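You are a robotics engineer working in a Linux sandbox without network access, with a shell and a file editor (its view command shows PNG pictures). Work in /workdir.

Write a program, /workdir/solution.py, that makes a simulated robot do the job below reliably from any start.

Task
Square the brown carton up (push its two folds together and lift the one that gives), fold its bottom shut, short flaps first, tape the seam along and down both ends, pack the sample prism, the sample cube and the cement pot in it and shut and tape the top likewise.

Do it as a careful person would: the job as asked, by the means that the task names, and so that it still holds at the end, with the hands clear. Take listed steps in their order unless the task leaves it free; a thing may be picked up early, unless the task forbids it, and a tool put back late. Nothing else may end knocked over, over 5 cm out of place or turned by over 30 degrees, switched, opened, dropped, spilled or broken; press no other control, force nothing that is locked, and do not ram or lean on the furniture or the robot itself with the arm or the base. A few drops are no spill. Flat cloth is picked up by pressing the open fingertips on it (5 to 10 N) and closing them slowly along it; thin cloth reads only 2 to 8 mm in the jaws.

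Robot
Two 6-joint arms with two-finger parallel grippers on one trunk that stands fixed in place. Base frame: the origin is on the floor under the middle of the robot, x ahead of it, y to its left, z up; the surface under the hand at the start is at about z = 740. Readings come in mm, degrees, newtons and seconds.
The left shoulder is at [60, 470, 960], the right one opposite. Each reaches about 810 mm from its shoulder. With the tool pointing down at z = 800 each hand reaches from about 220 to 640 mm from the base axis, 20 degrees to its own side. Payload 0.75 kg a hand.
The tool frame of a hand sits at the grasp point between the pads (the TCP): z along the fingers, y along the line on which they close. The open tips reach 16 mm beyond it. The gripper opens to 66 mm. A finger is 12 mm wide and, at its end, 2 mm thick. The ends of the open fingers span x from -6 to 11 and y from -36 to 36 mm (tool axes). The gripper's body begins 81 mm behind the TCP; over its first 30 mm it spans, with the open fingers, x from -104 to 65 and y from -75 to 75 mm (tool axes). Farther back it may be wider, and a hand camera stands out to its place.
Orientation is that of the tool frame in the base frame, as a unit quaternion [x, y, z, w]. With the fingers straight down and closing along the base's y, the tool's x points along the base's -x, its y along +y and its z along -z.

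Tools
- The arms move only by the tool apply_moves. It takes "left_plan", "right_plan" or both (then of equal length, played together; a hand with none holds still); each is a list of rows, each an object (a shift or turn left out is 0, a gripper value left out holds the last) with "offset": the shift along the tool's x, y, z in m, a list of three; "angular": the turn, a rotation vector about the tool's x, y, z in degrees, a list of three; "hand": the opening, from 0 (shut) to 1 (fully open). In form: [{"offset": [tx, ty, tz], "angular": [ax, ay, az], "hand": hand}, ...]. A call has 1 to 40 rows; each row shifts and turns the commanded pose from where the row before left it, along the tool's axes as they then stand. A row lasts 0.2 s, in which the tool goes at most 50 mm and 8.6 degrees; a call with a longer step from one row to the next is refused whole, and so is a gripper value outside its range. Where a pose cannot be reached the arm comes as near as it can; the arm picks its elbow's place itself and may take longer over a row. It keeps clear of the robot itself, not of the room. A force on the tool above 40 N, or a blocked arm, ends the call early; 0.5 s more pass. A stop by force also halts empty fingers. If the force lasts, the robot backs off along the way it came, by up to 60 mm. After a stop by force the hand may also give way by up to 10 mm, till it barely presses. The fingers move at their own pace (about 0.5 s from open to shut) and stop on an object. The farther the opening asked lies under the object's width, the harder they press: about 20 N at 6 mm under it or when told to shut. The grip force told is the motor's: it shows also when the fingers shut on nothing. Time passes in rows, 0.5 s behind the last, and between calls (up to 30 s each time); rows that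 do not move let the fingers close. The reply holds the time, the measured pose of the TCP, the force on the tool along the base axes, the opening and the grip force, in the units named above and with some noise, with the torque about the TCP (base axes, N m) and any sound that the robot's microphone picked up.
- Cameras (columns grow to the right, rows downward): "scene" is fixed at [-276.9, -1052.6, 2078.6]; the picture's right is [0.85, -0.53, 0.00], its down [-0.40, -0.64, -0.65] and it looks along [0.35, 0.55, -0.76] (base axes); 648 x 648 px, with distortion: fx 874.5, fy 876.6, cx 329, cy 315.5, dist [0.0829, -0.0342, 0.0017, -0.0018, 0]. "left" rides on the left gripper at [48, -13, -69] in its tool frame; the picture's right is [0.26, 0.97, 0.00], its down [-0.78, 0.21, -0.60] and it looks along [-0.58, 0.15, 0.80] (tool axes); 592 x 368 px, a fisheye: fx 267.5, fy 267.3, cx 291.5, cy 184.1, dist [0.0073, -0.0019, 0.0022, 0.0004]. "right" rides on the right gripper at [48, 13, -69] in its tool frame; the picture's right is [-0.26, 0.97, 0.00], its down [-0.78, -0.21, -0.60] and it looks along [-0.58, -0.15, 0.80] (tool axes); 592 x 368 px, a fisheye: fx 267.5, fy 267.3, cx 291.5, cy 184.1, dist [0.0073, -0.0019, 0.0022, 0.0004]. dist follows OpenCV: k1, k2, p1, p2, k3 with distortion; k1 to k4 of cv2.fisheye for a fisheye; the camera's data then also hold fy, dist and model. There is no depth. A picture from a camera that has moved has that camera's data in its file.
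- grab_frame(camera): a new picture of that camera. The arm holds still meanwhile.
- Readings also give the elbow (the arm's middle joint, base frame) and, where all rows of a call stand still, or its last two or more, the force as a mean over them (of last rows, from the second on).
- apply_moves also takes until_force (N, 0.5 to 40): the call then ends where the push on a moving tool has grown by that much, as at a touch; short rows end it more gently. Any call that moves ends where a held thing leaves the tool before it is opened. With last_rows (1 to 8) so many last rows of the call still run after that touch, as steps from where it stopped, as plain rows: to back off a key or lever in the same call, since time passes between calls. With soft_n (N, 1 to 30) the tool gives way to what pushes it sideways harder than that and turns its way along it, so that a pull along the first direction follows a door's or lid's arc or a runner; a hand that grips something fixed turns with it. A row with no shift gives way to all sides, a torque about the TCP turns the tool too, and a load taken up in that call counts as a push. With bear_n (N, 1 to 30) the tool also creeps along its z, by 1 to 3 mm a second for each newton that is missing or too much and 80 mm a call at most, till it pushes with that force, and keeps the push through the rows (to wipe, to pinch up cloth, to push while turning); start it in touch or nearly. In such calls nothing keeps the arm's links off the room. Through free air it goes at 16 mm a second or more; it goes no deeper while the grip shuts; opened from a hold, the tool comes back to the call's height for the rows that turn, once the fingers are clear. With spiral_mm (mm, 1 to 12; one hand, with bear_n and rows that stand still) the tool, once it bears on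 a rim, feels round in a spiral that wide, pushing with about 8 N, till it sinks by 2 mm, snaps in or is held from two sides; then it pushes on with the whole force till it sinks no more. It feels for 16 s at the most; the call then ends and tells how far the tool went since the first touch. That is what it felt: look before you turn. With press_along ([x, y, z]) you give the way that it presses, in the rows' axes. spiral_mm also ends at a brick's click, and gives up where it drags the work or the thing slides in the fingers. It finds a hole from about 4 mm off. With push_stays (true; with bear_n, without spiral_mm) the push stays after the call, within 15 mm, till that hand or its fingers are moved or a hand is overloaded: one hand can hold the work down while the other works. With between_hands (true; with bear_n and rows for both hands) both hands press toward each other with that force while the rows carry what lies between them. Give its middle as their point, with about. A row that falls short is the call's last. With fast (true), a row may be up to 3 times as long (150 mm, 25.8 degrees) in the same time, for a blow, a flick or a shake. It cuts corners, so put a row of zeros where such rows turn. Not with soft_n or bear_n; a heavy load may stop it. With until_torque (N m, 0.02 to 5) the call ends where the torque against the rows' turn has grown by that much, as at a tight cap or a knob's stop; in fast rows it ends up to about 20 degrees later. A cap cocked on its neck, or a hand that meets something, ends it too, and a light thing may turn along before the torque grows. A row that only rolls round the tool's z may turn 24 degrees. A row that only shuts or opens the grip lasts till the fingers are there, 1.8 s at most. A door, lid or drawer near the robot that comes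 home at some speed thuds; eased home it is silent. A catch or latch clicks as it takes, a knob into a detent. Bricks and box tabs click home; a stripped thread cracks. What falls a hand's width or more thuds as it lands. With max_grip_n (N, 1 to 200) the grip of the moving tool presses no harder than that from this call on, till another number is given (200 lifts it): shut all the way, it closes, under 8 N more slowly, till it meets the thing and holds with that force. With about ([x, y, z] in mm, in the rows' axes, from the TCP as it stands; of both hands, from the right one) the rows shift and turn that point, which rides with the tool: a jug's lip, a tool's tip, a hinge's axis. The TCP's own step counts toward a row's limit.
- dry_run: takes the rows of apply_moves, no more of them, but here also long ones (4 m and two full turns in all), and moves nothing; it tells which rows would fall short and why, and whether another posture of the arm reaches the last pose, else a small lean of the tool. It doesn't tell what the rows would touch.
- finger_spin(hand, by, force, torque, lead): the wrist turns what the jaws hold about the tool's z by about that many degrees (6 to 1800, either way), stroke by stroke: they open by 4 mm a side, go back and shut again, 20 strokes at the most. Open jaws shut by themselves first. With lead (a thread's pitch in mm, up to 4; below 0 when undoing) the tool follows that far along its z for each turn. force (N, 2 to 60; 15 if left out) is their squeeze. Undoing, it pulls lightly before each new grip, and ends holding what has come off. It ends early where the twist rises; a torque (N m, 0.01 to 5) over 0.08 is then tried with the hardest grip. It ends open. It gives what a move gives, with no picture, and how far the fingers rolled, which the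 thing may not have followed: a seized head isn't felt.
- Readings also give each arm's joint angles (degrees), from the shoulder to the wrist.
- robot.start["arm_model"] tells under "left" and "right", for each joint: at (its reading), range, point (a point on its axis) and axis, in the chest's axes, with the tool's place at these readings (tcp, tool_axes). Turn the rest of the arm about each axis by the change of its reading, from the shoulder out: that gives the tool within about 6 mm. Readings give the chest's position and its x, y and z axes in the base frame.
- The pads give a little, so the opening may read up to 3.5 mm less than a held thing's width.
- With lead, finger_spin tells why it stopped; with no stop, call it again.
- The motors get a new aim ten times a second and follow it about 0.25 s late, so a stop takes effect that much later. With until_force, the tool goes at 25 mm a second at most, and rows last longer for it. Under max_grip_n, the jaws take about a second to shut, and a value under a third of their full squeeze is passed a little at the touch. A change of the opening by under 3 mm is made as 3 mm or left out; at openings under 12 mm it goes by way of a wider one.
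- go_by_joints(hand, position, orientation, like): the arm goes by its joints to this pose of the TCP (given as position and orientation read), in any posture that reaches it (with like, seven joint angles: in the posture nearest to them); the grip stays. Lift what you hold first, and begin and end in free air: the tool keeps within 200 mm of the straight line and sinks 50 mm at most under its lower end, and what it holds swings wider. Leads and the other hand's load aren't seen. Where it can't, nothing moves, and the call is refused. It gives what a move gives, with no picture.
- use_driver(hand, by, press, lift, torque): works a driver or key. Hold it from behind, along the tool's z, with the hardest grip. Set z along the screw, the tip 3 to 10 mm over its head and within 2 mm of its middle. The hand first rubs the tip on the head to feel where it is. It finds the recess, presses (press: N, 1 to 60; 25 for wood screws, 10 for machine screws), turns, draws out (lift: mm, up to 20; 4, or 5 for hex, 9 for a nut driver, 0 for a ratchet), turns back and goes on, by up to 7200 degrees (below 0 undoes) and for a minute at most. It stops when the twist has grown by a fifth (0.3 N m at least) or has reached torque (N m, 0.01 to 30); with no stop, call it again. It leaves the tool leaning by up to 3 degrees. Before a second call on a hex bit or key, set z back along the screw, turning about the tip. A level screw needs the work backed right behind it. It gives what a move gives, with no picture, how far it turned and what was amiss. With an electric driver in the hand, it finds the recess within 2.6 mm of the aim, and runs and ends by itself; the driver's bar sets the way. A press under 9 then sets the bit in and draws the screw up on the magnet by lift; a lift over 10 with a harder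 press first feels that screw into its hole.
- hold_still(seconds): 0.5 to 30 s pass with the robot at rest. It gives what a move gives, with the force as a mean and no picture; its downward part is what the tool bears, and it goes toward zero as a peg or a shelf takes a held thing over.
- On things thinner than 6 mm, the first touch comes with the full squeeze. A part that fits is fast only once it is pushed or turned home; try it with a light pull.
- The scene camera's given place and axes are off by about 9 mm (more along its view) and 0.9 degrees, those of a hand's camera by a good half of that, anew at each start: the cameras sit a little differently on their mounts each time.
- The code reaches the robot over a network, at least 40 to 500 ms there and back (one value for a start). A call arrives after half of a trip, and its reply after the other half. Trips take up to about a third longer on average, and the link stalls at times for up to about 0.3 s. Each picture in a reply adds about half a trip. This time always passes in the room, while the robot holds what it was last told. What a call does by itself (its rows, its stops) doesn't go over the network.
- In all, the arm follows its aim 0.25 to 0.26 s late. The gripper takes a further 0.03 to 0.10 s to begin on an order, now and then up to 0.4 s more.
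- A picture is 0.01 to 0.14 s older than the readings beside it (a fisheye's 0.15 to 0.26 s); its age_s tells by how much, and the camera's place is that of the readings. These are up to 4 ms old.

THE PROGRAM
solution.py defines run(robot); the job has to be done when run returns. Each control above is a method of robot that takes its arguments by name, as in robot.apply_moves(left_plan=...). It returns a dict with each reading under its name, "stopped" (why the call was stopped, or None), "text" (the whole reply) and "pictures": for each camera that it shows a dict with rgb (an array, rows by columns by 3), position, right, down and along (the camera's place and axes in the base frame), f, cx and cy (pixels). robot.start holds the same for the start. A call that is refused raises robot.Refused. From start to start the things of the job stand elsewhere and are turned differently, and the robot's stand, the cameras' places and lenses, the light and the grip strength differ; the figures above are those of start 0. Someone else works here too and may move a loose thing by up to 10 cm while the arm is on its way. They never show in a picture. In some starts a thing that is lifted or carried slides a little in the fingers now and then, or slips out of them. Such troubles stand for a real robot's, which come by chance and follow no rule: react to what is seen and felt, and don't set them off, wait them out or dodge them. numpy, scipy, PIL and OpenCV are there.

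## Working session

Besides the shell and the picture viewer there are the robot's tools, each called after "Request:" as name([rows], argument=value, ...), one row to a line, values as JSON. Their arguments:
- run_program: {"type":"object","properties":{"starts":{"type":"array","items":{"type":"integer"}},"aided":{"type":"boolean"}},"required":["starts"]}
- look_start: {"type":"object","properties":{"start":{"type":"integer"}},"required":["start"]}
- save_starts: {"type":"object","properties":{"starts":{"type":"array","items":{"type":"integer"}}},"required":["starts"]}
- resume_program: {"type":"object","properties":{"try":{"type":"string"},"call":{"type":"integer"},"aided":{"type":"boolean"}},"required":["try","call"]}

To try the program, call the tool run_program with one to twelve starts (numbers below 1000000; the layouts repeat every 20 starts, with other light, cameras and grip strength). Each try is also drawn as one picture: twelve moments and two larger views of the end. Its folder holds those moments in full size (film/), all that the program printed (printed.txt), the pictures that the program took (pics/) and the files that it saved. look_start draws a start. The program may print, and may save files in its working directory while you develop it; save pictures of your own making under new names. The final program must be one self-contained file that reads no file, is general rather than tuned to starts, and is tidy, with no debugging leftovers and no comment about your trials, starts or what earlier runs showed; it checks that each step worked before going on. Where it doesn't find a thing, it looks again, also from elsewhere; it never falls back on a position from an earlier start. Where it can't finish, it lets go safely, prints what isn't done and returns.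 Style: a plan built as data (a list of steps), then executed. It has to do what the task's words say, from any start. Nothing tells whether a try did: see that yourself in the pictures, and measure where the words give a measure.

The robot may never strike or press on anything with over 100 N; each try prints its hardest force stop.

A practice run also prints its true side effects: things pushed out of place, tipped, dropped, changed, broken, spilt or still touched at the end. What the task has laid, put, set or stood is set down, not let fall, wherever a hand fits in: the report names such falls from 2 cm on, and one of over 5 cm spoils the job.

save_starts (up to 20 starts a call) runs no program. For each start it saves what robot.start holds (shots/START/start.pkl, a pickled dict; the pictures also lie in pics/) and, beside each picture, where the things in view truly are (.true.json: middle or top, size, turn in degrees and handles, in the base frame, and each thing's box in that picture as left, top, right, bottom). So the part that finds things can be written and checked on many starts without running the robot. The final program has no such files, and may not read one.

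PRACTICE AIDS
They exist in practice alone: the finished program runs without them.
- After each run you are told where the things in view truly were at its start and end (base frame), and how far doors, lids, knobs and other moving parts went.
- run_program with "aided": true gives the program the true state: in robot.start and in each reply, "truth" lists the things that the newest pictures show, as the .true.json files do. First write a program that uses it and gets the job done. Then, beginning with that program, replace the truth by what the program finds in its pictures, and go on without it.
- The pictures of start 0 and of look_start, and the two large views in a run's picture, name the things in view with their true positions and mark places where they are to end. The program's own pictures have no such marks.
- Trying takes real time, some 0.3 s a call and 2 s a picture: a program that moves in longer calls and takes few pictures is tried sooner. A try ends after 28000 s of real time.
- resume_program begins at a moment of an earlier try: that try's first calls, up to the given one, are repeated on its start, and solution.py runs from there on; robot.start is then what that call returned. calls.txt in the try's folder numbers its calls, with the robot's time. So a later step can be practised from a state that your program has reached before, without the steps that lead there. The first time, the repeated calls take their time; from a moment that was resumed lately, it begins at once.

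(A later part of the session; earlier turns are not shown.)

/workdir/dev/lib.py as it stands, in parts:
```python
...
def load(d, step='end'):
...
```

Request:
run_program(starts=[79,81,99,86,87,88,89,90,92,93,94,95], aided=true)

```text
start 79: the program ran to its end; ended at 1634 s after 1181 calls; force stops 0; side effects: none; picture: runs/120_start79/film.png
truly, at the start (base frame, mm): sample prism middle [418.0, -19.0, 760.0], turned 159.0 degrees; brown carton inside top [474.0, -206.0, 828.0], turned -92.0 degrees; sample cube middle [592.0, 47.0, 765.0], turned 9.0 degrees; cement pot middle [469.0, 83.0, 763.0], turned -14.0 degrees; brown carton front bottom flap middle [425.0, -204.0, 742.0], turned to 0.0 degrees (shut 90.0, open 0.0); brown carton left bottom flap middle [430.0, -169.0, 749.0], turned to 0.0 degrees (shut 90.0, open 0.0); brown carton back bottom flap middle [420.0, -374.0, 752.0], turned to 0.0 degrees (shut 90.0, open 0.0); brown carton right bottom flap middle [423.0, -409.0, 745.0], turned to -0.0 degrees (shut 90.0, open 0.0); brown carton left wall middle [525.0, -172.0, 749.0], turned to 2.0 degrees (shut 90.0, open 0.0); brown carton back wall middle [519.0, -377.0, 752.0], turned to 178.0 degrees (shut 90.0, open 0.0); brown carton right wall middle [518.0, -412.0, 745.0], turned to 2.0 degrees (shut 90.0, open 0.0); brown carton left top flap middle [620.0, -175.0, 749.0], turned to 0.0 degrees (shut 90.0, open 0.0); brown carton front top flap middle [623.0, -210.0, 742.0], turned to 0.0 degrees (shut 90.0, open 0.0); brown carton back top flap middle [618.0, -380.0, 752.0], turned to 0.0 degrees (shut 90.0, open 0.0)
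truly, at the end (base frame, mm): brown carton middle [415.0, -81.0, 797.0], turned -91.0 degrees; brown carton right top flap middle [326.0, -160.0, 849.0], turned to 90.0 degrees (shut 90.0, open 0.0)
truly, parts that move: brown carton front bottom flap turns from 90 (shut) to 0 (open) degrees: 0 at the start, 0 to 90.4 on the way, 90.1 at the end; brown carton left bottom flap turns from 90 (shut) to 0 (open) degrees: 0 at the start, 0 to 160 on the way, 89.7 at the end; brown carton back bottom flap turns from 90 (shut) to 0 (open) degrees: 0 at the start, 0 to 90.4 on the way, 90 at the end; brown carton right bottom flap turns from 90 (shut) to 0 (open) degrees: -0 at the start, -0.1 to 157.8 on the way, 89.8 at the end; brown carton left wall turns from 90 (shut) to 0 (open) degrees: 2 at the start, 2 to 134.8 on the way, 88.9 at the end; brown carton back wall turns from 90 (shut) to 0 (open) degrees: 178 at the start, 45.2 to 178 on the way, 91.1 at the end; brown carton right wall turns from 90 (shut) to 0 (open) degrees: 2 at the start, 2 to 134.8 on the way, 88.9 at the end; brown carton left top flap turns from 90 (shut) to 0 (open) degrees: 0 at the start, 0 to 114.2 on the way, 90 at the end
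gun back: stopped in row 18 (right hand): the held thing left the tool

start 81: the program ran to its end; ended at 1815 s after 1082 calls; force stops 2, the hardest at 40 N; side effects: none; picture: runs/120_start81/film.png
truly, at the start (base frame, mm): brown carton middle [403.0, -170.0, 742.0], turned -65.0 degrees; sample prism middle [548.0, 182.0, 760.0], turned 73.0 degrees; brown carton inside top [358.0, -191.0, 828.0], turned -65.0 degrees; sample cube middle [441.0, 40.0, 765.0], turned 98.0 degrees; cement pot middle [378.0, 191.0, 763.0], turned 21.0 degrees; brown carton front bottom flap middle [313.0, -212.0, 742.0], turned to 0.0 degrees (shut 90.0, open 0.0); brown carton left bottom flap middle [302.0, -178.0, 749.0], turned to 0.0 degrees (shut 90.0, open 0.0); brown carton left wall middle [388.0, -138.0, 749.0], turned to 2.0 degrees (shut 90.0, open 0.0); brown carton back bottom flap middle [384.0, -366.0, 752.0], turned to 0.0 degrees (shut 90.0, open 0.0); brown carton back wall middle [474.0, -324.0, 752.0], turned to 178.0 degrees (shut 90.0, open 0.0); brown carton right bottom flap middle [403.0, -396.0, 745.0], turned to -0.0 degrees (shut 90.0, open 0.0); brown carton right wall middle [489.0, -356.0, 745.0], turned to 2.0 degrees (shut 90.0, open 0.0); brown carton left top flap middle [474.0, -98.0, 749.0], turned to 0.0 degrees (shut 90.0, open 0.0); brown carton front top flap middle [493.0, -129.0, 742.0], turned to 0.0 degrees (shut 90.0, open 0.0); brown carton back top flap middle [564.0, -283.0, 752.0], turned to 0.0 degrees (shut 90.0, open 0.0); brown carton right top flap middle [575.0, -316.0, 745.0], turned to -0.0 degrees (shut 90.0, open 0.0)
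truly, at the end (base frame, mm): brown carton middle [419.0, -80.0, 797.0], turned -89.0 degrees; brown carton right top flap middle [332.0, -162.0, 849.0], turned to 90.6 degrees (shut 90.0, open 0.0)
truly, parts that move: brown carton front bottom flap turns from 90 (shut) to 0 (open) degrees: 0 at the start, 0 to 90.4 on the way, 90.1 at the end; brown carton left bottom flap turns from 90 (shut) to 0 (open) degrees: 0 at the start, 0 to 158.4 on the way, 89.7 at the end; brown carton left wall turns from 90 (shut) to 0 (open) degrees: 2 at the start, 2 to 134.3 on the way, 88.7 at the end; brown carton back bottom flap turns from 90 (shut) to 0 (open) degrees: 0 at the start, 0 to 90.5 on the way, 90 at the end; brown carton back wall turns from 90 (shut) to 0 (open) degrees: 178 at the start, 45.7 to 178 on the way, 91.3 at the end; brown carton right bottom flap turns from 90 (shut) to 0 (open) degrees: -0 at the start, -0 to 159.2 on the way, 89.8 at the end; brown carton right wall turns from 90 (shut) to 0 (open) degrees: 2 at the start, 2 to 134.3 on the way, 88.7 at the end; brown carton left top flap turns from 90 (shut) to 0 (open) degrees: 0 at the start, 0 to 114.4 on the way, 90 at the end

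start 99: the program ran to its end; ended at 431 s after 286 calls; force stops 6, the hardest at 47 N; side effects: none; picture: runs/120_start99/film.png
truly, at the start (base frame, mm): sample prism middle [418.0, -19.0, 760.0], turned 159.0 degrees; brown carton inside top [474.0, -206.0, 828.0], turned -92.0 degrees; sample cube middle [592.0, 47.0, 765.0], turned 9.0 degrees; cement pot middle [469.0, 83.0, 763.0], turned -14.0 degrees; brown carton back bottom flap middle [420.0, -374.0, 752.0], turned to 0.0 degrees (shut 90.0, open 0.0); brown carton right bottom flap middle [423.0, -409.0, 745.0], turned to -0.0 degrees (shut 90.0, open 0.0); brown carton left bottom flap middle [430.0, -169.0, 749.0], turned to 0.0 degrees (shut 90.0, open 0.0); brown carton back wall middle [519.0, -377.0, 752.0], turned to 178.0 degrees (shut 90.0, open 0.0); brown carton right wall middle [518.0, -412.0, 745.0], turned to 2.0 degrees (shut 90.0, open 0.0); brown carton front bottom flap middle [425.0, -204.0, 742.0], turned to 0.0 degrees (shut 90.0, open 0.0); brown carton left wall middle [525.0, -172.0, 749.0], turned to 2.0 degrees (shut 90.0, open 0.0); brown carton back top flap middle [618.0, -380.0, 752.0], turned to 0.0 degrees (shut 90.0, open 0.0); brown carton right top flap middle [613.0, -415.0, 745.0], turned to -0.0 degrees (shut 90.0, open 0.0); brown carton front top flap middle [623.0, -210.0, 742.0], turned to 0.0 degrees (shut 90.0, open 0.0); brown carton left top flap middle [620.0, -175.0, 749.0], turned to 0.0 degrees (shut 90.0, open 0.0); blue tape gun middle [426.0, -657.0, 769.0], turned 5.0 degrees
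truly, at the end (base frame, mm): brown carton middle [524.0, -207.0, 742.0], turned -92.0 degrees; sample prism middle [558.0, 155.0, 785.0], turned 156.0 degrees; brown carton inside top [474.0, -206.0, 828.0], turned -92.0 degrees; sample cube middle [524.0, 99.0, 765.0], turned 9.0 degrees; cement pot middle [633.0, 107.0, 763.0], turned -44.0 degrees; brown carton left wall middle [525.0, -172.0, 749.0], turned to 2.0 degrees (shut 90.0, open 0.0); brown carton left bottom flap middle [430.0, -169.0, 749.0], turned to 0.0 degrees (shut 90.0, open 0.0); brown carton left top flap middle [620.0, -175.0, 749.0], turned to 0.0 degrees (shut 90.0, open 0.0); brown carton front bottom flap middle [425.0, -204.0, 742.0], turned to 0.0 degrees (shut 90.0, open 0.0); brown carton back bottom flap middle [420.0, -374.0, 752.0], turned to 0.0 degrees (shut 90.0, open 0.0); brown carton right bottom flap middle [423.0, -409.0, 745.0], turned to -0.0 degrees (shut 90.0, open 0.0); brown carton front top flap middle [623.0, -210.0, 742.0], turned to 0.0 degrees (shut 90.0, open 0.0)
truly, parts that move: brown carton back bottom flap turns from 90 (shut) to 0 (open) degrees: 0 at the start, 0 to 0 on the way, 0 at the end; brown carton right bottom flap turns from 90 (shut) to 0 (open) degrees: -0 at the start, -0 to -0 on the way, -0 at the end; brown carton left bottom flap turns from 90 (shut) to 0 (open) degrees: 0 at the start, 0 to 0 on the way, 0 at the end; brown carton back wall turns from 90 (shut) to 0 (open) degrees: 178 at the start, 178 to 178 on the way, 178 at the end; brown carton right wall turns from 90 (shut) to 0 (open) degrees: 2 at the start, 2 to 2 on the way, 2 at the end; brown carton front bottom flap turns from 90 (shut) to 0 (open) degrees: 0 at the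 start, 0 to 0 on the way, 0 at the end; brown carton left wall turns from 90 (shut) to 0 (open) degrees: 2 at the start, 2 to 2 on the way, 2 at the end; brown carton back top flap turns from 90 (shut) to 0 (open) degrees: 0 at the start, 0 to 0 on the way, 0 at the end
make room: left hand out of reach, approached as far as the arm can: row 1 (row 1: the arm can't take that pose from this posture
make room: stopped in row 9 (left hand): the force on the tool passed its limit at 44 N (the readings are from after the stop)
make room: stopped in row 8 (left hand): the force on the tool passed its limit at 43 N (the readings are from after the stop)
make room: stopped in row 10 (left hand): the force on the tool passed its limit at 43 N (the readings are from after the stop)
make room: stopped in row 10 (left hand): the force on the tool passed its limit at 42 N (the readings are from after the stop)
make room: left hand out of reach, approached as far as the arm can: row 1 (row 1: the arm can't take that pose from this posture
make room: left hand out of reach, approached as far as the arm can: row 1 (row 1: the arm can't take that pose from this posture
make room: stopped in row 3 (left hand): the force on the tool passed its limit at 47 N (the readings are from after the stop)
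not done: make room; open; square; stand; centre bottom; shut bottom; take gun; tape bottom; gun back; check bottom; turn upright; centre top; pack prism; pack cube; pack pot; shut top; take gun again; tape top; gun back again; check top; hands clear

start 86: the program ran to its end; ended at 1757 s after 1067 calls; force stops 0; side effects: none; picture: runs/120_start86/film.png
truly, at the start (base frame, mm): brown carton middle [404.0, -75.0, 742.0], turned -120.0 degrees; sample prism middle [505.0, 213.0, 760.0], turned 64.0 degrees; brown carton inside top [360.0, -51.0, 828.0], turned -120.0 degrees; sample cube middle [389.0, 176.0, 765.0], turned -130.0 degrees; cement pot middle [250.0, 143.0, 763.0], turned 170.0 degrees; brown carton left bottom flap middle [339.0, 2.0, 749.0], turned to 0.0 degrees (shut 90.0, open 0.0); brown carton front bottom flap middle [318.0, -26.0, 742.0], turned to 0.0 degrees (shut 90.0, open 0.0); brown carton back bottom flap middle [233.0, -174.0, 752.0], turned to 0.0 degrees (shut 90.0, open 0.0); brown carton back wall middle [319.0, -223.0, 752.0], turned to 178.0 degrees (shut 90.0, open 0.0); brown carton left wall middle [421.0, -45.0, 749.0], turned to 2.0 degrees (shut 90.0, open 0.0); brown carton left top flap middle [503.0, -92.0, 749.0], turned to 0.0 degrees (shut 90.0, open 0.0); brown carton front top flap middle [489.0, -125.0, 742.0], turned to 0.0 degrees (shut 90.0, open 0.0); brown carton back top flap middle [405.0, -272.0, 752.0], turned to 0.0 degrees (shut 90.0, open 0.0)
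truly, at the end (base frame, mm): brown carton middle [395.0, -80.0, 797.0], turned -95.0 degrees; blue tape gun middle [352.0, -471.0, 769.0], turned -3.0 degrees
truly, parts that move: brown carton left bottom flap turns from 90 (shut) to 0 (open) degrees: 0 at the start, 0 to 159.8 on the way, 89.8 at the end; brown carton front bottom flap turns from 90 (shut) to 0 (open) degrees: 0 at the start, 0 to 90.4 on the way, 90.1 at the end; brown carton back bottom flap turns from 90 (shut) to 0 (open) degrees: 0 at the start, 0 to 90.5 on the way, 90 at the end; brown carton back wall turns from 90 (shut) to 0 (open) degrees: 178 at the start, 47.1 to 178 on the way, 91.7 at the end; brown carton left wall turns from 90 (shut) to 0 (open) degrees: 2 at the start, 2 to 132.9 on the way, 88.3 at the end; brown carton left top flap turns from 90 (shut) to 0 (open) degrees: 0 at the start, 0 to 112.3 on the way, 90 at the end; brown carton front top flap turns from 90 (shut) to 0 (open) degrees: 0 at the start, -0.1 to 90.8 on the way, 90 at the end; brown carton back top flap turns from 90 (shut) to 0 (open) degrees: 0 at the start, -2.4 to 90.3 on the way, 90.3 at the end

start 87: the program ran to its end; ended at 1543 s after 1129 calls; force stops 0; side effects: none; picture: runs/120_start87/film.png
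truly, at the start (base frame, mm): brown carton middle [307.0, -143.0, 742.0], turned -81.0 degrees; sample prism middle [466.0, 32.0, 760.0], turned -65.0 degrees; brown carton inside top [258.0, -151.0, 828.0], turned -81.0 degrees; sample cube middle [611.0, 36.0, 765.0], turned -141.0 degrees; cement pot middle [461.0, 192.0, 763.0], turned -106.0 degrees; brown carton back wall middle [334.0, -311.0, 752.0], turned to 178.0 degrees (shut 90.0, open 0.0); brown carton back top flap middle [432.0, -295.0, 752.0], turned to 0.0 degrees (shut 90.0, open 0.0); brown carton front top flap middle [404.0, -127.0, 742.0], turned to 0.0 degrees (shut 90.0, open 0.0); brown carton left wall middle [301.0, -108.0, 749.0], turned to 2.0 degrees (shut 90.0, open 0.0); brown carton left top flap middle [395.0, -93.0, 749.0], turned to 0.0 degrees (shut 90.0, open 0.0); brown carton back bottom flap middle [236.0, -327.0, 752.0], turned to 0.0 degrees (shut 90.0, open 0.0); brown carton front bottom flap middle [209.0, -159.0, 742.0], turned to 0.0 degrees (shut 90.0, open 0.0); brown carton left bottom flap middle [208.0, -124.0, 749.0], turned to 0.0 degrees (shut 90.0, open 0.0); leaflet middle [726.0, -328.0, 873.0], turned -102.0 degrees
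truly, at the end (base frame, mm): brown carton middle [400.0, -76.0, 797.0], turned -90.0 degrees; brown carton right top flap middle [312.0, -158.0, 849.0], turned to 90.0 degrees (shut 90.0, open 0.0)
truly, parts that move: brown carton back wall turns from 90 (shut) to 0 (open) degrees: 178 at the start, 46.7 to 178 on the way, 92.2 at the end; brown carton back top flap turns from 90 (shut) to 0 (open) degrees: 0 at the start, -1.6 to 90.3 on the way, 90.3 at the end; brown carton front top flap turns from 90 (shut) to 0 (open) degrees: 0 at the start, -0.3 to 90.8 on the way, 90.1 at the end; brown carton left wall turns from 90 (shut) to 0 (open) degrees: 2 at the start, 2 to 133.3 on the way, 87.8 at the end; brown carton left top flap turns from 90 (shut) to 0 (open) degrees: 0 at the start, 0 to 114 on the way, 90 at the end; brown carton back bottom flap turns from 90 (shut) to 0 (open) degrees: 0 at the start, 0 to 90.3 on the way, 90 at the end; brown carton front bottom flap turns from 90 (shut) to 0 (open) degrees: 0 at the start, 0 to 90.3 on the way, 90 at the end; brown carton left bottom flap turns from 90 (shut) to 0 (open) degrees: 0 at the start, 0 to 159.6 on the way, 89.8 at the end

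start 88: the program ran to its end; ended at 1735 s after 1142 calls; force stops 0; side effects: none; picture: runs/120_start88/film.png
truly, at the start (base frame, mm): brown carton middle [321.0, -219.0, 742.0], turned -96.0 degrees; sample prism middle [458.0, 96.0, 760.0], turned -113.0 degrees; brown carton inside top [271.0, -214.0, 828.0], turned -96.0 degrees; sample cube middle [349.0, 70.0, 765.0], turned 178.0 degrees; cement pot middle [292.0, 173.0, 763.0], turned 91.0 degrees; leaflet middle [660.0, -288.0, 873.0], turned -89.0 degrees; brown carton back top flap middle [402.0, -398.0, 752.0], turned to 0.0 degrees (shut 90.0, open 0.0); brown carton front top flap middle [419.0, -229.0, 742.0], turned to 0.0 degrees (shut 90.0, open 0.0); brown carton left top flap middle [419.0, -194.0, 749.0], turned to 0.0 degrees (shut 90.0, open 0.0); brown carton right top flap middle [395.0, -433.0, 745.0], turned to -0.0 degrees (shut 90.0, open 0.0); brown carton back wall middle [304.0, -388.0, 752.0], turned to 178.0 degrees (shut 90.0, open 0.0); brown carton left wall middle [324.0, -184.0, 749.0], turned to 2.0 degrees (shut 90.0, open 0.0); brown carton right wall middle [300.0, -423.0, 745.0], turned to 2.0 degrees (shut 90.0, open 0.0); brown carton back bottom flap middle [205.0, -378.0, 752.0], turned to 0.0 degrees (shut 90.0, open 0.0); blue tape gun middle [444.0, -611.0, 769.0], turned 9.0 degrees; brown carton left bottom flap middle [230.0, -175.0, 749.0], turned to 0.0 degrees (shut 90.0, open 0.0)
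truly, at the end (base frame, mm): brown carton middle [409.0, -72.0, 797.0], turned -89.0 degrees; blue tape gun middle [451.0, -613.0, 769.0], turned 9.0 degrees; brown carton right top flap middle [322.0, -155.0, 849.0], turned to 90.0 degrees (shut 90.0, open 0.0)
truly, parts that move: brown carton back top flap turns from 90 (shut) to 0 (open) degrees: 0 at the start, -1.7 to 90.3 on the way, 90.3 at the end; brown carton front top flap turns from 90 (shut) to 0 (open) degrees: 0 at the start, -0.6 to 90.9 on the way, 90 at the end; brown carton left top flap turns from 90 (shut) to 0 (open) degrees: 0 at the start, 0 to 114.9 on the way, 90 at the end; brown carton right top flap turns from 90 (shut) to 0 (open) degrees: -0 at the start, -0 to 157.5 on the way, 90 at the end; brown carton back wall turns from 90 (shut) to 0 (open) degrees: 178 at the start, 46.4 to 178 on the way, 92.1 at the end; brown carton left wall turns from 90 (shut) to 0 (open) degrees: 2 at the start, 2 to 133.6 on the way, 87.9 at the end; brown carton right wall turns from 90 (shut) to 0 (open) degrees: 2 at the start, 2 to 133.6 on the way, 87.9 at the end; brown carton back bottom flap turns from 90 (shut) to 0 (open) degrees: 0 at the start, 0 to 90.3 on the way, 89.8 at the end

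start 89: the program ran to its end; ended at 1591 s after 1102 calls; force stops 0; side effects: none; picture: runs/120_start89/film.png
truly, at the start (base frame, mm): brown carton middle [359.0, -145.0, 742.0], turned -55.0 degrees; sample prism middle [501.0, 235.0, 760.0], turned -130.0 degrees; brown carton inside top [318.0, -173.0, 828.0], turned -55.0 degrees; sample cube middle [297.0, 252.0, 765.0], turned -109.0 degrees; cement pot middle [487.0, 65.0, 763.0], turned 34.0 degrees; brown carton left wall middle [338.0, -116.0, 749.0], turned to 2.0 degrees (shut 90.0, open 0.0); brown carton front bottom flap middle [277.0, -201.0, 742.0], turned to 0.0 degrees (shut 90.0, open 0.0); brown carton left bottom flap middle [260.0, -170.0, 749.0], turned to 0.0 degrees (shut 90.0, open 0.0); brown carton back wall middle [455.0, -284.0, 752.0], turned to 178.0 degrees (shut 90.0, open 0.0); brown carton left top flap middle [417.0, -62.0, 749.0], turned to 0.0 degrees (shut 90.0, open 0.0); brown carton front top flap middle [440.0, -88.0, 742.0], turned to 0.0 degrees (shut 90.0, open 0.0); brown carton back bottom flap middle [374.0, -341.0, 752.0], turned to 0.0 degrees (shut 90.0, open 0.0); brown carton back top flap middle [537.0, -228.0, 752.0], turned to 0.0 degrees (shut 90.0, open 0.0); brown carton right wall middle [475.0, -313.0, 745.0], turned to 2.0 degrees (shut 90.0, open 0.0); brown carton right bottom flap middle [397.0, -367.0, 745.0], turned to -0.0 degrees (shut 90.0, open 0.0); brown carton right top flap middle [553.0, -259.0, 745.0], turned to -0.0 degrees (shut 90.0, open 0.0)
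truly, at the end (base frame, mm): brown carton middle [407.0, -79.0, 797.0], turned -91.0 degrees; blue tape gun middle [456.0, -502.0, 769.0], turned -1.0 degrees; brown carton right top flap middle [320.0, -158.0, 849.0], turned to 90.6 degrees (shut 90.0, open 0.0)
truly, parts that move: brown carton left wall turns from 90 (shut) to 0 (open) degrees: 2 at the start, 2 to 134.3 on the way, 89.4 at the end; brown carton front bottom flap turns from 90 (shut) to 0 (open) degrees: 0 at the start, 0 to 90.6 on the way, 90 at the end; brown carton left bottom flap turns from 90 (shut) to 0 (open) degrees: 0 at the start, 0 to 159.9 on the way, 89.7 at the end; brown carton back wall turns from 90 (shut) to 0 (open) degrees: 178 at the start, 45.7 to 178 on the way, 90.6 at the end; brown carton left top flap turns from 90 (shut) to 0 (open) degrees: 0 at the start, 0 to 114.1 on the way, 90 at the end; brown carton front top flap turns from 90 (shut) to 0 (open) degrees: 0 at the start, 0 to 90.8 on the way, 90.1 at the end; brown carton back bottom flap turns from 90 (shut) to 0 (open) degrees: 0 at the start, 0 to 90.6 on the way, 90 at the end; brown carton back top flap turns from 90 (shut) to 0 (open) degrees: 0 at the start, -1.5 to 90.3 on the way, 90.3 at the end
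pack pot: stopped in row 6 (left hand): the held thing left the tool

start 90: the program ran to its end; ended at 1502 s after 1092 calls; force stops 0; side effects: none; picture: runs/120_start90/film.png
truly, at the start (base frame, mm): brown carton middle [376.0, -222.0, 742.0], turned -83.0 degrees; sample prism middle [555.0, 40.0, 760.0], turned -159.0 degrees; brown carton inside top [327.0, -227.0, 828.0], turned -83.0 degrees; sample cube middle [316.0, 174.0, 765.0], turned -27.0 degrees; cement pot middle [314.0, 5.0, 763.0], turned 93.0 degrees; brown carton back wall middle [396.0, -390.0, 752.0], turned to 178.0 degrees (shut 90.0, open 0.0); brown carton back top flap middle [494.0, -379.0, 752.0], turned to 0.0 degrees (shut 90.0, open 0.0); brown carton right top flap middle [494.0, -414.0, 745.0], turned to -0.0 degrees (shut 90.0, open 0.0); brown carton right wall middle [400.0, -426.0, 745.0], turned to 2.0 degrees (shut 90.0, open 0.0); brown carton back bottom flap middle [298.0, -402.0, 752.0], turned to 0.0 degrees (shut 90.0, open 0.0); brown carton front top flap middle [474.0, -210.0, 742.0], turned to 0.0 degrees (shut 90.0, open 0.0); brown carton left wall middle [372.0, -187.0, 749.0], turned to 2.0 degrees (shut 90.0, open 0.0); brown carton right bottom flap middle [306.0, -436.0, 745.0], turned to -0.0 degrees (shut 90.0, open 0.0); brown carton left top flap middle [466.0, -176.0, 749.0], turned to 0.0 degrees (shut 90.0, open 0.0); brown carton left bottom flap middle [278.0, -198.0, 749.0], turned to 0.0 degrees (shut 90.0, open 0.0); brown carton front bottom flap middle [278.0, -233.0, 742.0], turned to 0.0 degrees (shut 90.0, open 0.0)
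truly, at the end (base frame, mm): brown carton middle [409.0, -79.0, 797.0], turned -88.0 degrees; brown carton right top flap middle [323.0, -164.0, 849.0], turned to 90.0 degrees (shut 90.0, open 0.0)
truly, parts that move: brown carton back wall turns from 90 (shut) to 0 (open) degrees: 178 at the start, 45.6 to 178 on the way, 92.2 at the end; brown carton back top flap turns from 90 (shut) to 0 (open) degrees: 0 at the start, -2.1 to 90.3 on the way, 90.3 at the end; brown carton right top flap turns from 90 (shut) to 0 (open) degrees: -0 at the start, -0 to 158.4 on the way, 90 at the end; brown carton right wall turns from 90 (shut) to 0 (open) degrees: 2 at the start, 2 to 134.4 on the way, 87.8 at the end; brown carton back bottom flap turns from 90 (shut) to 0 (open) degrees: 0 at the start, 0 to 90.3 on the way, 90 at the end; brown carton front top flap turns from 90 (shut) to 0 (open) degrees: 0 at the start, -0.8 to 90.9 on the way, 90.1 at the end; brown carton left wall turns from 90 (shut) to 0 (open) degrees: 2 at the start, 2 to 134.4 on the way, 87.8 at the end; brown carton right bottom flap turns from 90 (shut) to 0 (open) degrees: -0 at the start, -0 to 158.7 on the way, 89.8 at the end

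start 92: the program ran to its end; ended at 1982 s after 1182 calls; force stops 0; side effects: none; picture: runs/120_start92/film.png
truly, at the start (base frame, mm): brown carton middle [264.0, -231.0, 742.0], turned -101.0 degrees; sample prism middle [405.0, 203.0, 760.0], turned 169.0 degrees; brown carton inside top [215.0, -222.0, 828.0], turned -101.0 degrees; sample cube middle [340.0, -43.0, 765.0], turned -169.0 degrees; cement pot middle [319.0, 97.0, 763.0], turned 141.0 degrees; brown carton front top flap middle [361.0, -251.0, 742.0], turned to 0.0 degrees (shut 90.0, open 0.0); brown carton left top flap middle [364.0, -216.0, 749.0], turned to 0.0 degrees (shut 90.0, open 0.0); brown carton back top flap middle [327.0, -417.0, 752.0], turned to 0.0 degrees (shut 90.0, open 0.0); brown carton left wall middle [271.0, -197.0, 749.0], turned to 2.0 degrees (shut 90.0, open 0.0); brown carton back wall middle [230.0, -398.0, 752.0], turned to 178.0 degrees (shut 90.0, open 0.0); brown carton right top flap middle [316.0, -451.0, 745.0], turned to -0.0 degrees (shut 90.0, open 0.0); brown carton left bottom flap middle [178.0, -178.0, 749.0], turned to 0.0 degrees (shut 90.0, open 0.0); brown carton right wall middle [223.0, -433.0, 745.0], turned to 2.0 degrees (shut 90.0, open 0.0); leaflet middle [636.0, -195.0, 873.0], turned -69.0 degrees; brown carton front bottom flap middle [167.0, -212.0, 742.0], turned to 0.0 degrees (shut 90.0, open 0.0); brown carton back bottom flap middle [133.0, -378.0, 752.0], turned to 0.0 degrees (shut 90.0, open 0.0)
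truly, at the end (base frame, mm): brown carton middle [404.0, -76.0, 797.0], turned -93.0 degrees
truly, parts that move: brown carton front top flap turns from 90 (shut) to 0 (open) degrees: 0 at the start, -0.4 to 90.8 on the way, 90.1 at the end; brown carton left top flap turns from 90 (shut) to 0 (open) degrees: 0 at the start, 0 to 114 on the way, 90 at the end; brown carton back top flap turns from 90 (shut) to 0 (open) degrees: 0 at the start, -2 to 90.3 on the way, 90.3 at the end; brown carton left wall turns from 90 (shut) to 0 (open) degrees: 2 at the start, 2 to 134.2 on the way, 87.9 at the end; brown carton back wall turns from 90 (shut) to 0 (open) degrees: 178 at the start, 45.8 to 178 on the way, 92.1 at the end; brown carton right top flap turns from 90 (shut) to 0 (open) degrees: -0 at the start, -0 to 156.5 on the way, 90.4 at the end; brown carton left bottom flap turns from 90 (shut) to 0 (open) degrees: 0 at the start, 0 to 160.2 on the way, 89.7 at the end; brown carton right wall turns from 90 (shut) to 0 (open) degrees: 2 at the start, 2 to 134.2 on the way, 87.9 at the end
make room: stopped in row 5 (left hand): the held thing left the tool

start 93: the program ran to its end; ended at 1670 s after 1100 calls; force stops 0; side effects: none; picture: runs/120_start93/film.png
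truly, at the start (base frame, mm): brown carton middle [447.0, -94.0, 742.0], turned -108.0 degrees; sample prism middle [496.0, 125.0, 760.0], turned -152.0 degrees; brown carton inside top [399.0, -79.0, 828.0], turned -108.0 degrees; sample cube middle [267.0, 158.0, 765.0], turned -87.0 degrees; cement pot middle [379.0, 236.0, 763.0], turned 70.0 degrees; brown carton front bottom flap middle [353.0, -64.0, 742.0], turned to 0.0 degrees (shut 90.0, open 0.0); brown carton left bottom flap middle [367.0, -32.0, 749.0], turned to 0.0 degrees (shut 90.0, open 0.0); brown carton left wall middle [457.0, -61.0, 749.0], turned to 2.0 degrees (shut 90.0, open 0.0); brown carton back bottom flap middle [300.0, -226.0, 752.0], turned to 0.0 degrees (shut 90.0, open 0.0); brown carton back wall middle [394.0, -256.0, 752.0], turned to 178.0 degrees (shut 90.0, open 0.0); brown carton left top flap middle [548.0, -90.0, 749.0], turned to 0.0 degrees (shut 90.0, open 0.0); brown carton front top flap middle [541.0, -125.0, 742.0], turned to 0.0 degrees (shut 90.0, open 0.0); brown carton back top flap middle [488.0, -287.0, 752.0], turned to 0.0 degrees (shut 90.0, open 0.0)
truly, at the end (base frame, mm): brown carton middle [399.0, -82.0, 797.0], turned -92.0 degrees; blue tape gun middle [436.0, -572.0, 769.0], turned 3.0 degrees; brown carton right top flap middle [309.0, -158.0, 849.0], turned to 90.7 degrees (shut 90.0, open 0.0)
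truly, parts that move: brown carton front bottom flap turns from 90 (shut) to 0 (open) degrees: 0 at the start, 0 to 90.5 on the way, 90 at the end; brown carton left bottom flap turns from 90 (shut) to 0 (open) degrees: 0 at the start, 0 to 158.9 on the way, 89.7 at the end; brown carton left wall turns from 90 (shut) to 0 (open) degrees: 2 at the start, 2 to 133.8 on the way, 89.4 at the end; brown carton back bottom flap turns from 90 (shut) to 0 (open) degrees: 0 at the start, 0 to 90.6 on the way, 90 at the end; brown carton back wall turns from 90 (shut) to 0 (open) degrees: 178 at the start, 46.2 to 178 on the way, 90.6 at the end; brown carton left top flap turns from 90 (shut) to 0 (open) degrees: 0 at the start, 0 to 112.1 on the way, 90 at the end; brown carton front top flap turns from 90 (shut) to 0 (open) degrees: 0 at the start, -0.2 to 90.5 on the way, 90.1 at the end; brown carton back top flap turns from 90 (shut) to 0 (open) degrees: 0 at the start, -1.3 to 90.3 on the way, 90.3 at the end

start 94: the program ran to its end; ended at 1525 s after 1124 calls; force stops 0; side effects: none; picture: runs/120_start94/film.png
truly, at the start (base frame, mm): brown carton middle [400.0, -165.0, 742.0], turned -90.0 degrees; sample prism middle [536.0, 168.0, 760.0], turned -50.0 degrees; brown carton inside top [350.0, -165.0, 828.0], turned -90.0 degrees; sample cube middle [318.0, 72.0, 765.0], turned -53.0 degrees; cement pot middle [417.0, 162.0, 763.0], turned 175.0 degrees; brown carton left bottom flap middle [305.0, -130.0, 749.0], turned to 0.0 degrees (shut 90.0, open 0.0); brown carton front bottom flap middle [301.0, -165.0, 742.0], turned to 0.0 degrees (shut 90.0, open 0.0); brown carton left wall middle [400.0, -130.0, 749.0], turned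 to 2.0 degrees (shut 90.0, open 0.0); brown carton back bottom flap middle [301.0, -335.0, 752.0], turned to 0.0 degrees (shut 90.0, open 0.0); brown carton back wall middle [400.0, -335.0, 752.0], turned to 178.0 degrees (shut 90.0, open 0.0); brown carton left top flap middle [495.0, -130.0, 749.0], turned to 0.0 degrees (shut 90.0, open 0.0); brown carton front top flap middle [499.0, -165.0, 742.0], turned to 0.0 degrees (shut 90.0, open 0.0); brown carton right bottom flap middle [305.0, -370.0, 745.0], turned to -0.0 degrees (shut 90.0, open 0.0); brown carton right wall middle [400.0, -370.0, 745.0], turned to 2.0 degrees (shut 90.0, open 0.0); brown carton back top flap middle [499.0, -335.0, 752.0], turned to 0.0 degrees (shut 90.0, open 0.0); brown carton right top flap middle [495.0, -370.0, 745.0], turned to -0.0 degrees (shut 90.0, open 0.0)
truly, at the end (base frame, mm): brown carton middle [407.0, -78.0, 797.0], turned -90.0 degrees; blue tape gun middle [414.0, -608.0, 769.0], turned 9.0 degrees; brown carton right top flap middle [319.0, -159.0, 849.0], turned to 90.0 degrees (shut 90.0, open 0.0)
truly, parts that move: brown carton left bottom flap turns from 90 (shut) to 0 (open) degrees: 0 at the start, 0 to 159.5 on the way, 89.7 at the end; brown carton front bottom flap turns from 90 (shut) to 0 (open) degrees: 0 at the start, 0 to 90.3 on the way, 90 at the end; brown carton left wall turns from 90 (shut) to 0 (open) degrees: 2 at the start, 2 to 134.1 on the way, 88.4 at the end; brown carton back bottom flap turns from 90 (shut) to 0 (open) degrees: 0 at the start, 0 to 90.4 on the way, 90 at the end; brown carton back wall turns from 90 (shut) to 0 (open) degrees: 178 at the start, 45.9 to 178 on the way, 91.6 at the end; brown carton left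 top flap turns from 90 (shut) to 0 (open) degrees: 0 at the start, 0 to 113.3 on the way, 90 at the end; brown carton front top flap turns from 90 (shut) to 0 (open) degrees: 0 at the start, -0.4 to 91 on the way, 90.1 at the end; brown carton right bottom flap turns from 90 (shut) to 0 (open) degrees: -0 at the start, -0 to 158 on the way, 89.8 at the end
gun back again: stopped in row 19 (right hand): the held thing left the tool

start 95: the program ran to its end; ended at 1689 s after 1244 calls; force stops 0; side effects: none; picture: runs/120_start95/film.png
truly, at the start (base frame, mm): brown carton middle [361.0, -83.0, 742.0], turned -91.0 degrees; sample prism middle [458.0, 196.0, 760.0], turned -2.0 degrees; brown carton inside top [312.0, -82.0, 828.0], turned -91.0 degrees; sample cube middle [271.0, 109.0, 765.0], turned 8.0 degrees; cement pot middle [365.0, 288.0, 763.0], turned 68.0 degrees; brown carton left bottom flap middle [267.0, -46.0, 749.0], turned to 0.0 degrees (shut 90.0, open 0.0); brown carton front bottom flap middle [263.0, -81.0, 742.0], turned to 0.0 degrees (shut 90.0, open 0.0); brown carton left wall middle [362.0, -48.0, 749.0], turned to 2.0 degrees (shut 90.0, open 0.0); brown carton back bottom flap middle [259.0, -251.0, 752.0], turned to 0.0 degrees (shut 90.0, open 0.0); brown carton back wall middle [358.0, -253.0, 752.0], turned to 178.0 degrees (shut 90.0, open 0.0); brown carton right bottom flap middle [263.0, -286.0, 745.0], turned to -0.0 degrees (shut 90.0, open 0.0); brown carton left top flap middle [457.0, -50.0, 749.0], turned to 0.0 degrees (shut 90.0, open 0.0); brown carton front top flap middle [460.0, -85.0, 742.0], turned to 0.0 degrees (shut 90.0, open 0.0); brown carton back top flap middle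 [457.0, -255.0, 752.0], turned to 0.0 degrees (shut 90.0, open 0.0)
truly, at the end (base frame, mm): brown carton middle [397.0, -79.0, 797.0], turned -92.0 degrees; brown carton right top flap middle [306.0, -158.0, 849.0], turned to 90.0 degrees (shut 90.0, open 0.0)
truly, parts that move: brown carton left bottom flap turns from 90 (shut) to 0 (open) degrees: 0 at the start, 0 to 159.8 on the way, 89.7 at the end; brown carton front bottom flap turns from 90 (shut) to 0 (open) degrees: 0 at the start, 0 to 90.3 on the way, 90 at the end; brown carton left wall turns from 90 (shut) to 0 (open) degrees: 2 at the start, 2 to 133.7 on the way, 87.8 at the end; brown carton back bottom flap turns from 90 (shut) to 0 (open) degrees: 0 at the start, 0 to 90.3 on the way, 89.8 at the end; brown carton back wall turns from 90 (shut) to 0 (open) degrees: 178 at the start, 46.3 to 178 on the way, 92.2 at the end; brown carton right bottom flap turns from 90 (shut) to 0 (open) degrees: -0 at the start, -0 to 157.1 on the way, 89.7 at the end; brown carton left top flap turns from 90 (shut) to 0 (open) degrees: 0 at the start, 0 to 113.5 on the way, 90 at the end; brown carton front top flap turns from 90 (shut) to 0 (open) degrees: 0 at the start, -1 to 90.8 on the way, 90 at the end
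make room: the sample cube is no longer under the hand
```

```bash
cd /workdir && cp -r src src_120; sed -n '/===== survey/,$p' runs/120_start99/log.txt | grep -v candidate | cut -c1-230 | head -60; echo; grep -B4 -A2 "stopped'" runs/120_start81/log.txt | cut -c1-250
```

```text
[110] ===== survey clock 159 cpu 21
[128]    table 0.12 0.29
[128]   seen cement pot [464.81  83.01] -0.14 None | true cent [469.0, 83.0, 763.0] yaw -14.0 tilt 0
[128]   seen sample prism [414.42 -19.57] 158.28 None | true cent [418.0, -19.0, 760.0] yaw 159.0 tilt 0
[128]   seen sample cube [588.19  47.31] 8.95 None | true cent [592.0, 47.0, 765.0] yaw 9.0 tilt 0
[137]    gun [ 427.5  -656.33  740.  ] 5.17 [0. 0. 1.] 306 0.77 [126, 6, -9, -18, -52, -35, -106, -20, -152, -71]
[137]     on roll 184 306 0.77
[137]   seen blue tape gun [ 427.5  -656.33] 5.17 None | true cent [426.0, -657.0, 769.0] yaw 5.0 tilt 0
[138] ===== make room clock 202 cpu 35
[143]   seen sample prism [414.65 -17.46] 157.77 (49, 0.94) | true cent [418.0, -19.0, 760.0] yaw 159.0 tilt 0
[152]   seen sample prism [354.64  62.48] 157.77 (44, 0.92) | true cent [359.0, 61.0, 760.0] yaw 159.0 tilt 0
[156]   seen cement pot [464.27  83.78] -6.44 (56, 1.0) | true cent [469.0, 83.0, 763.0] yaw -14.0 tilt 0
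[162]   seen cement pot [463.05  83.33] -12.88 (55, 0.98) | true cent [469.0, 83.0, 763.0] yaw -14.0 tilt 0
[169]   held cement pot [456.85  92.21 838.84] width 51.6 | true cent [461.0, 90.0, 839.0] yaw -18.0 tilt 0
[169]   aside cement pot [450. 130.] -41.08
[180]   seen cement pot [449.74 128.4 ] -45.94 (52, 1.0) | true cent [454.0, 127.0, 763.0] yaw -53.0 tilt 0
[184]   seen sample cube [587.5   49.12] 8.48 (59, 0.64) | true cent [592.0, 47.0, 765.0] yaw 9.0 tilt 0
[193]   seen sample cube [521.04 100.48] 8.83 (76, 0.71) | true cent [524.0, 99.0, 765.0] yaw 10.0 tilt 0
[198]   seen sample prism [352.34  62.6 ] 158.62 (76, 0.96) | true cent [359.0, 61.0, 760.0] yaw 159.0 tilt 0
[203]   seen sample prism [351.51  62.51] 158.95 (65, 0.82) | true cent [359.0, 61.0, 760.0] yaw 159.0 tilt 0
[210]   held sample prism [346.52  72.12 837.07] width 39.6 | true cent [353.0, 72.0, 836.0] yaw 158.0 tilt 0
[210]   aside sample prism [460. 220.] -32.01
[215]   ! {'left hand out of reach, approached as far as the arm can': "row 1 (row 1: the arm can't take that pose from this posture; short by 0.0 mm and 5.0 degrees)"}
[216] TROUBLE left hand out of reach, approached as far as the arm can: row 1 (row 1: the arm can't take that pose from this posture
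[216] ===== make room clock 317 cpu 37
[217]   let go False [-504.03   42.19   60.46]
[220]   aside sample prism [480. 220.] -30.76
[222]   ! {'stopped': 'stopped in row 9 (left hand): the force on the tool passed its limit at 44 N (the readings are from after the stop); the commanded'}
[223] TROUBLE stopped in row 9 (left hand): the force on the tool passed its limit at 44 N (the readings are from after the stop)
[223] ===== make room clock 328 cpu 37
[224]   let go False [-503.87   78.21   40.67]
[227]   aside sample prism [490. 210.] -16.16
[229]   ! {'stopped': 'stopped in row 8 (left hand): the force on the tool passed its limit at 43 N (the readings are from after the stop); the commanded'}
[230] TROUBLE stopped in row 8 (left hand): the force on the tool passed its limit at 43 N (the readings are from after the stop)
[230] ===== make room clock 339 cpu 38
[231]   let go False [-494.57   76.96   32.81]
[234]   aside sample prism [490. 210.] -16.16
[236]   ! {'stopped': 'stopped in row 10 (left hand): the force on the tool passed its limit at 43 N (the readings are from after the stop); the commande'}
[237] TROUBLE stopped in row 10 (left hand): the force on the tool passed its limit at 43 N (the readings are from after the stop)
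[237] ===== make room clock 350 cpu 38
[238]   let go False [-494.12   77.47   31.31]
[241]   aside sample prism [490. 210.] -16.16
[243]   ! {'stopped': 'stopped in row 10 (left hand): the force on the tool passed its limit at 42 N (the readings are from after the stop); the commande'}
[244] TROUBLE stopped in row 10 (left hand): the force on the tool passed its limit at 42 N (the readings are from after the stop)
[244] ===== make room clock 361 cpu 38
[245]   let go False [-493.73   77.52   30.66]
[248]   aside sample prism [490. 210.] -16.16
[253]   ! {'left hand out of reach, approached as far as the arm can': "row 1 (row 1: the arm can't take that pose from this posture; short by 0.0 mm and 4.0 degrees)"}
[254] TROUBLE left hand out of reach, approached as far as the arm can: row 1 (row 1: the arm can't take that pose from this posture
[254] ===== make room clock 377 cpu 39
[255]   let go False [-495.15   40.24   36.83]
[258]   aside sample prism [490. 210.] -16.16
[263]   ! {'left hand out of reach, approached as far as the arm can': "row 1 (row 1: the arm can't take that pose from this posture; short by 0.0 mm and 4.0 degrees)"}
[264] TROUBLE left hand out of reach, approached as far as the arm can: row 1 (row 1: the arm can't take that pose from this posture
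[264] ===== make room clock 393 cpu 39
[265]   let go False [-498.     37.52   37.13]
[269]   aside sample prism [490. 210.] -16.16
[274]   ! {'stopped': 'stopped in row 3 (left hand): the force on the tool passed its limit at 47 N (the readings are from after the stop); the commanded'}
[275] TROUBLE stopped in row 3 (left hand): the force on the tool passed its limit at 47 N (the readings are from after the stop)
[276]   let go False [-498.93   35.08   40.39]

[204]   seen sample cube [434.52  44.72] 8.03 (52, 0.64) | true cent [441.0, 40.0, 765.0] yaw 98.0 tilt 0
[211]   held sample cube [428.48  52.8  841.02] width 49.6 | true cent [438.0, 48.0, 841.0] yaw 98.0 tilt 0
[211]   aside sample cube [530. 120.] -36.67
[224]   seen sample cube [533.4 119.3] 53.25 (72, 0.86) | true cent [537.0, 116.0, 765.0] yaw 144.0 tilt 0
[225]   ! {'stopped': 'stopped (left hand): the force on the tool passed its limit at 40 N (the readings are from after the stop); the commanded pose is ', 'stopped (left hand)': 'the force on the tool passed its limit at 40 N (the readings are from 
[226]   ! {'stopped': 'stopped (left hand): the force on the tool passed its limit at 40 N (the readings are from after the stop); the commanded pose is ', 'stopped (left hand)': 'the force on the tool passed its limit at 40 N (the readings are from 
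[230] ===== open clock 390 cpu 39
[241]   carton lying [ 397.76 -165.43] -64.91 shear 2.2 [0 0 0 0] (18, 'lr', 151, 0.96) front wall [ 398. -165.  742.] | true cent [403.0, -170.0, 742.0] yaw -65.0 tilt 0 2.0 0 0 0 0
```

View /workdir/runs/120_start99/film.png

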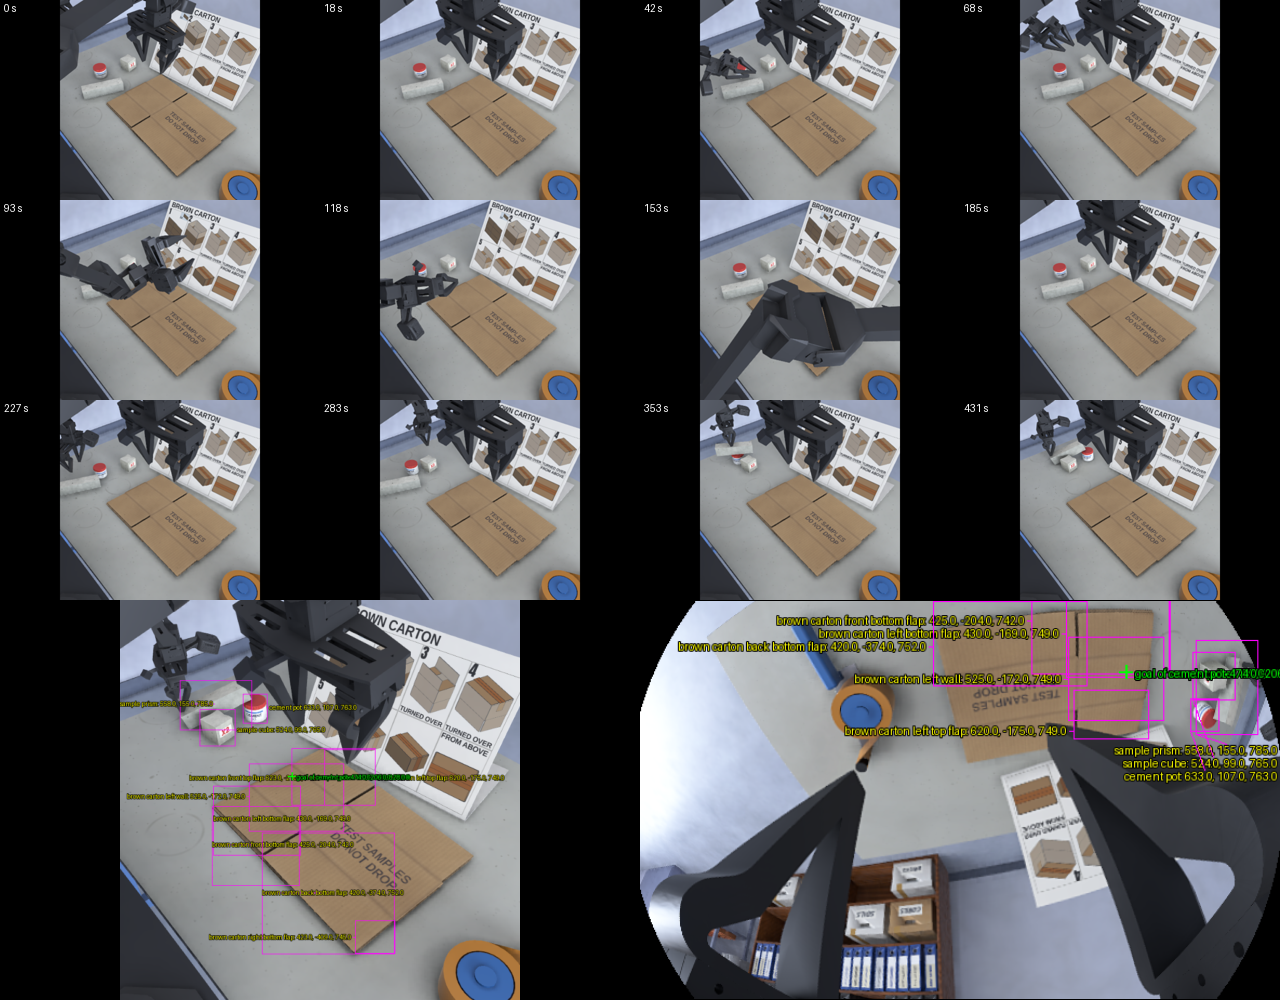

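```bash
cd /workdir && grep -n "def record" -A16 dev/patch.py | cut -c1-220; python3 - <<'E'
import pickle,numpy as np
np.set_printoptions(suppress=True,precision=1,linewidth=200)
D=pickle.load(open('/workdir/runs/120_start99/dev.pkl','rb')); print(D.keys())
k=[k for k in D if k not in('views','states')][0]; print(D[k][214])
E
```

```text
12:def record(rig, control, r):
13-    DEV['n'] += 1; take_truth(r); DEV['clock'] = r.get('clock', DEV['clock'])
14-    extra = {k: str(v)[:130] for k, v in r.items() if k not in ('text', 'truth', 'pictures', 'clock', 'taken', 'arm_model', 'stops so far') and not k.startswith(('left_', 'right_', 'chest', 'stopped in')) and 'allow a
15-    if extra: log('  !', extra)
16-    DEV['last'] = {k: v for k, v in r.items() if k not in ('pictures', 'truth')} if 'left_width' in r else DEV.get('last')
17-def keep_view(rig, view):
18-    view.n = DEV['n']
19-    DEV['views'].append({k: v for k, v in vars(view).items() if k not in ('rgb', 'tints')} | dict(truth=dict(DEV['truth']), step=DEV.get('step'), tools={s: a.tool() for s, a in rig.arms.items()}))
20-def true(name):
21-    t = DEV['truth'].get(name)
22-    return t and dict(t, age=DEV['n'] - t['time'])
23-def brief(name):
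24-    t = true(name)
25-    return t and ' '.join(f'{k[:4]} {t[k]}' for k in ('centre', 'yaw', 'tilt', 'now') if k in t) + (f" OLD{t['age']}" if t['age'] else '')
26-def flaps(end):
27-    return [(lambda t: t and (str(int(t['now'])) + '?' * bool(t['age'])))(true(f'{w} {end} flap')) for w in ('front', 'right', 'back', 'left')]
28-def truth_place(name, place, found=None):
dict_keys(['states', 'views'])Traceback (most recent call last):
  File "<stdin>", line 4, in <module>
IndexError: list index out of range
```

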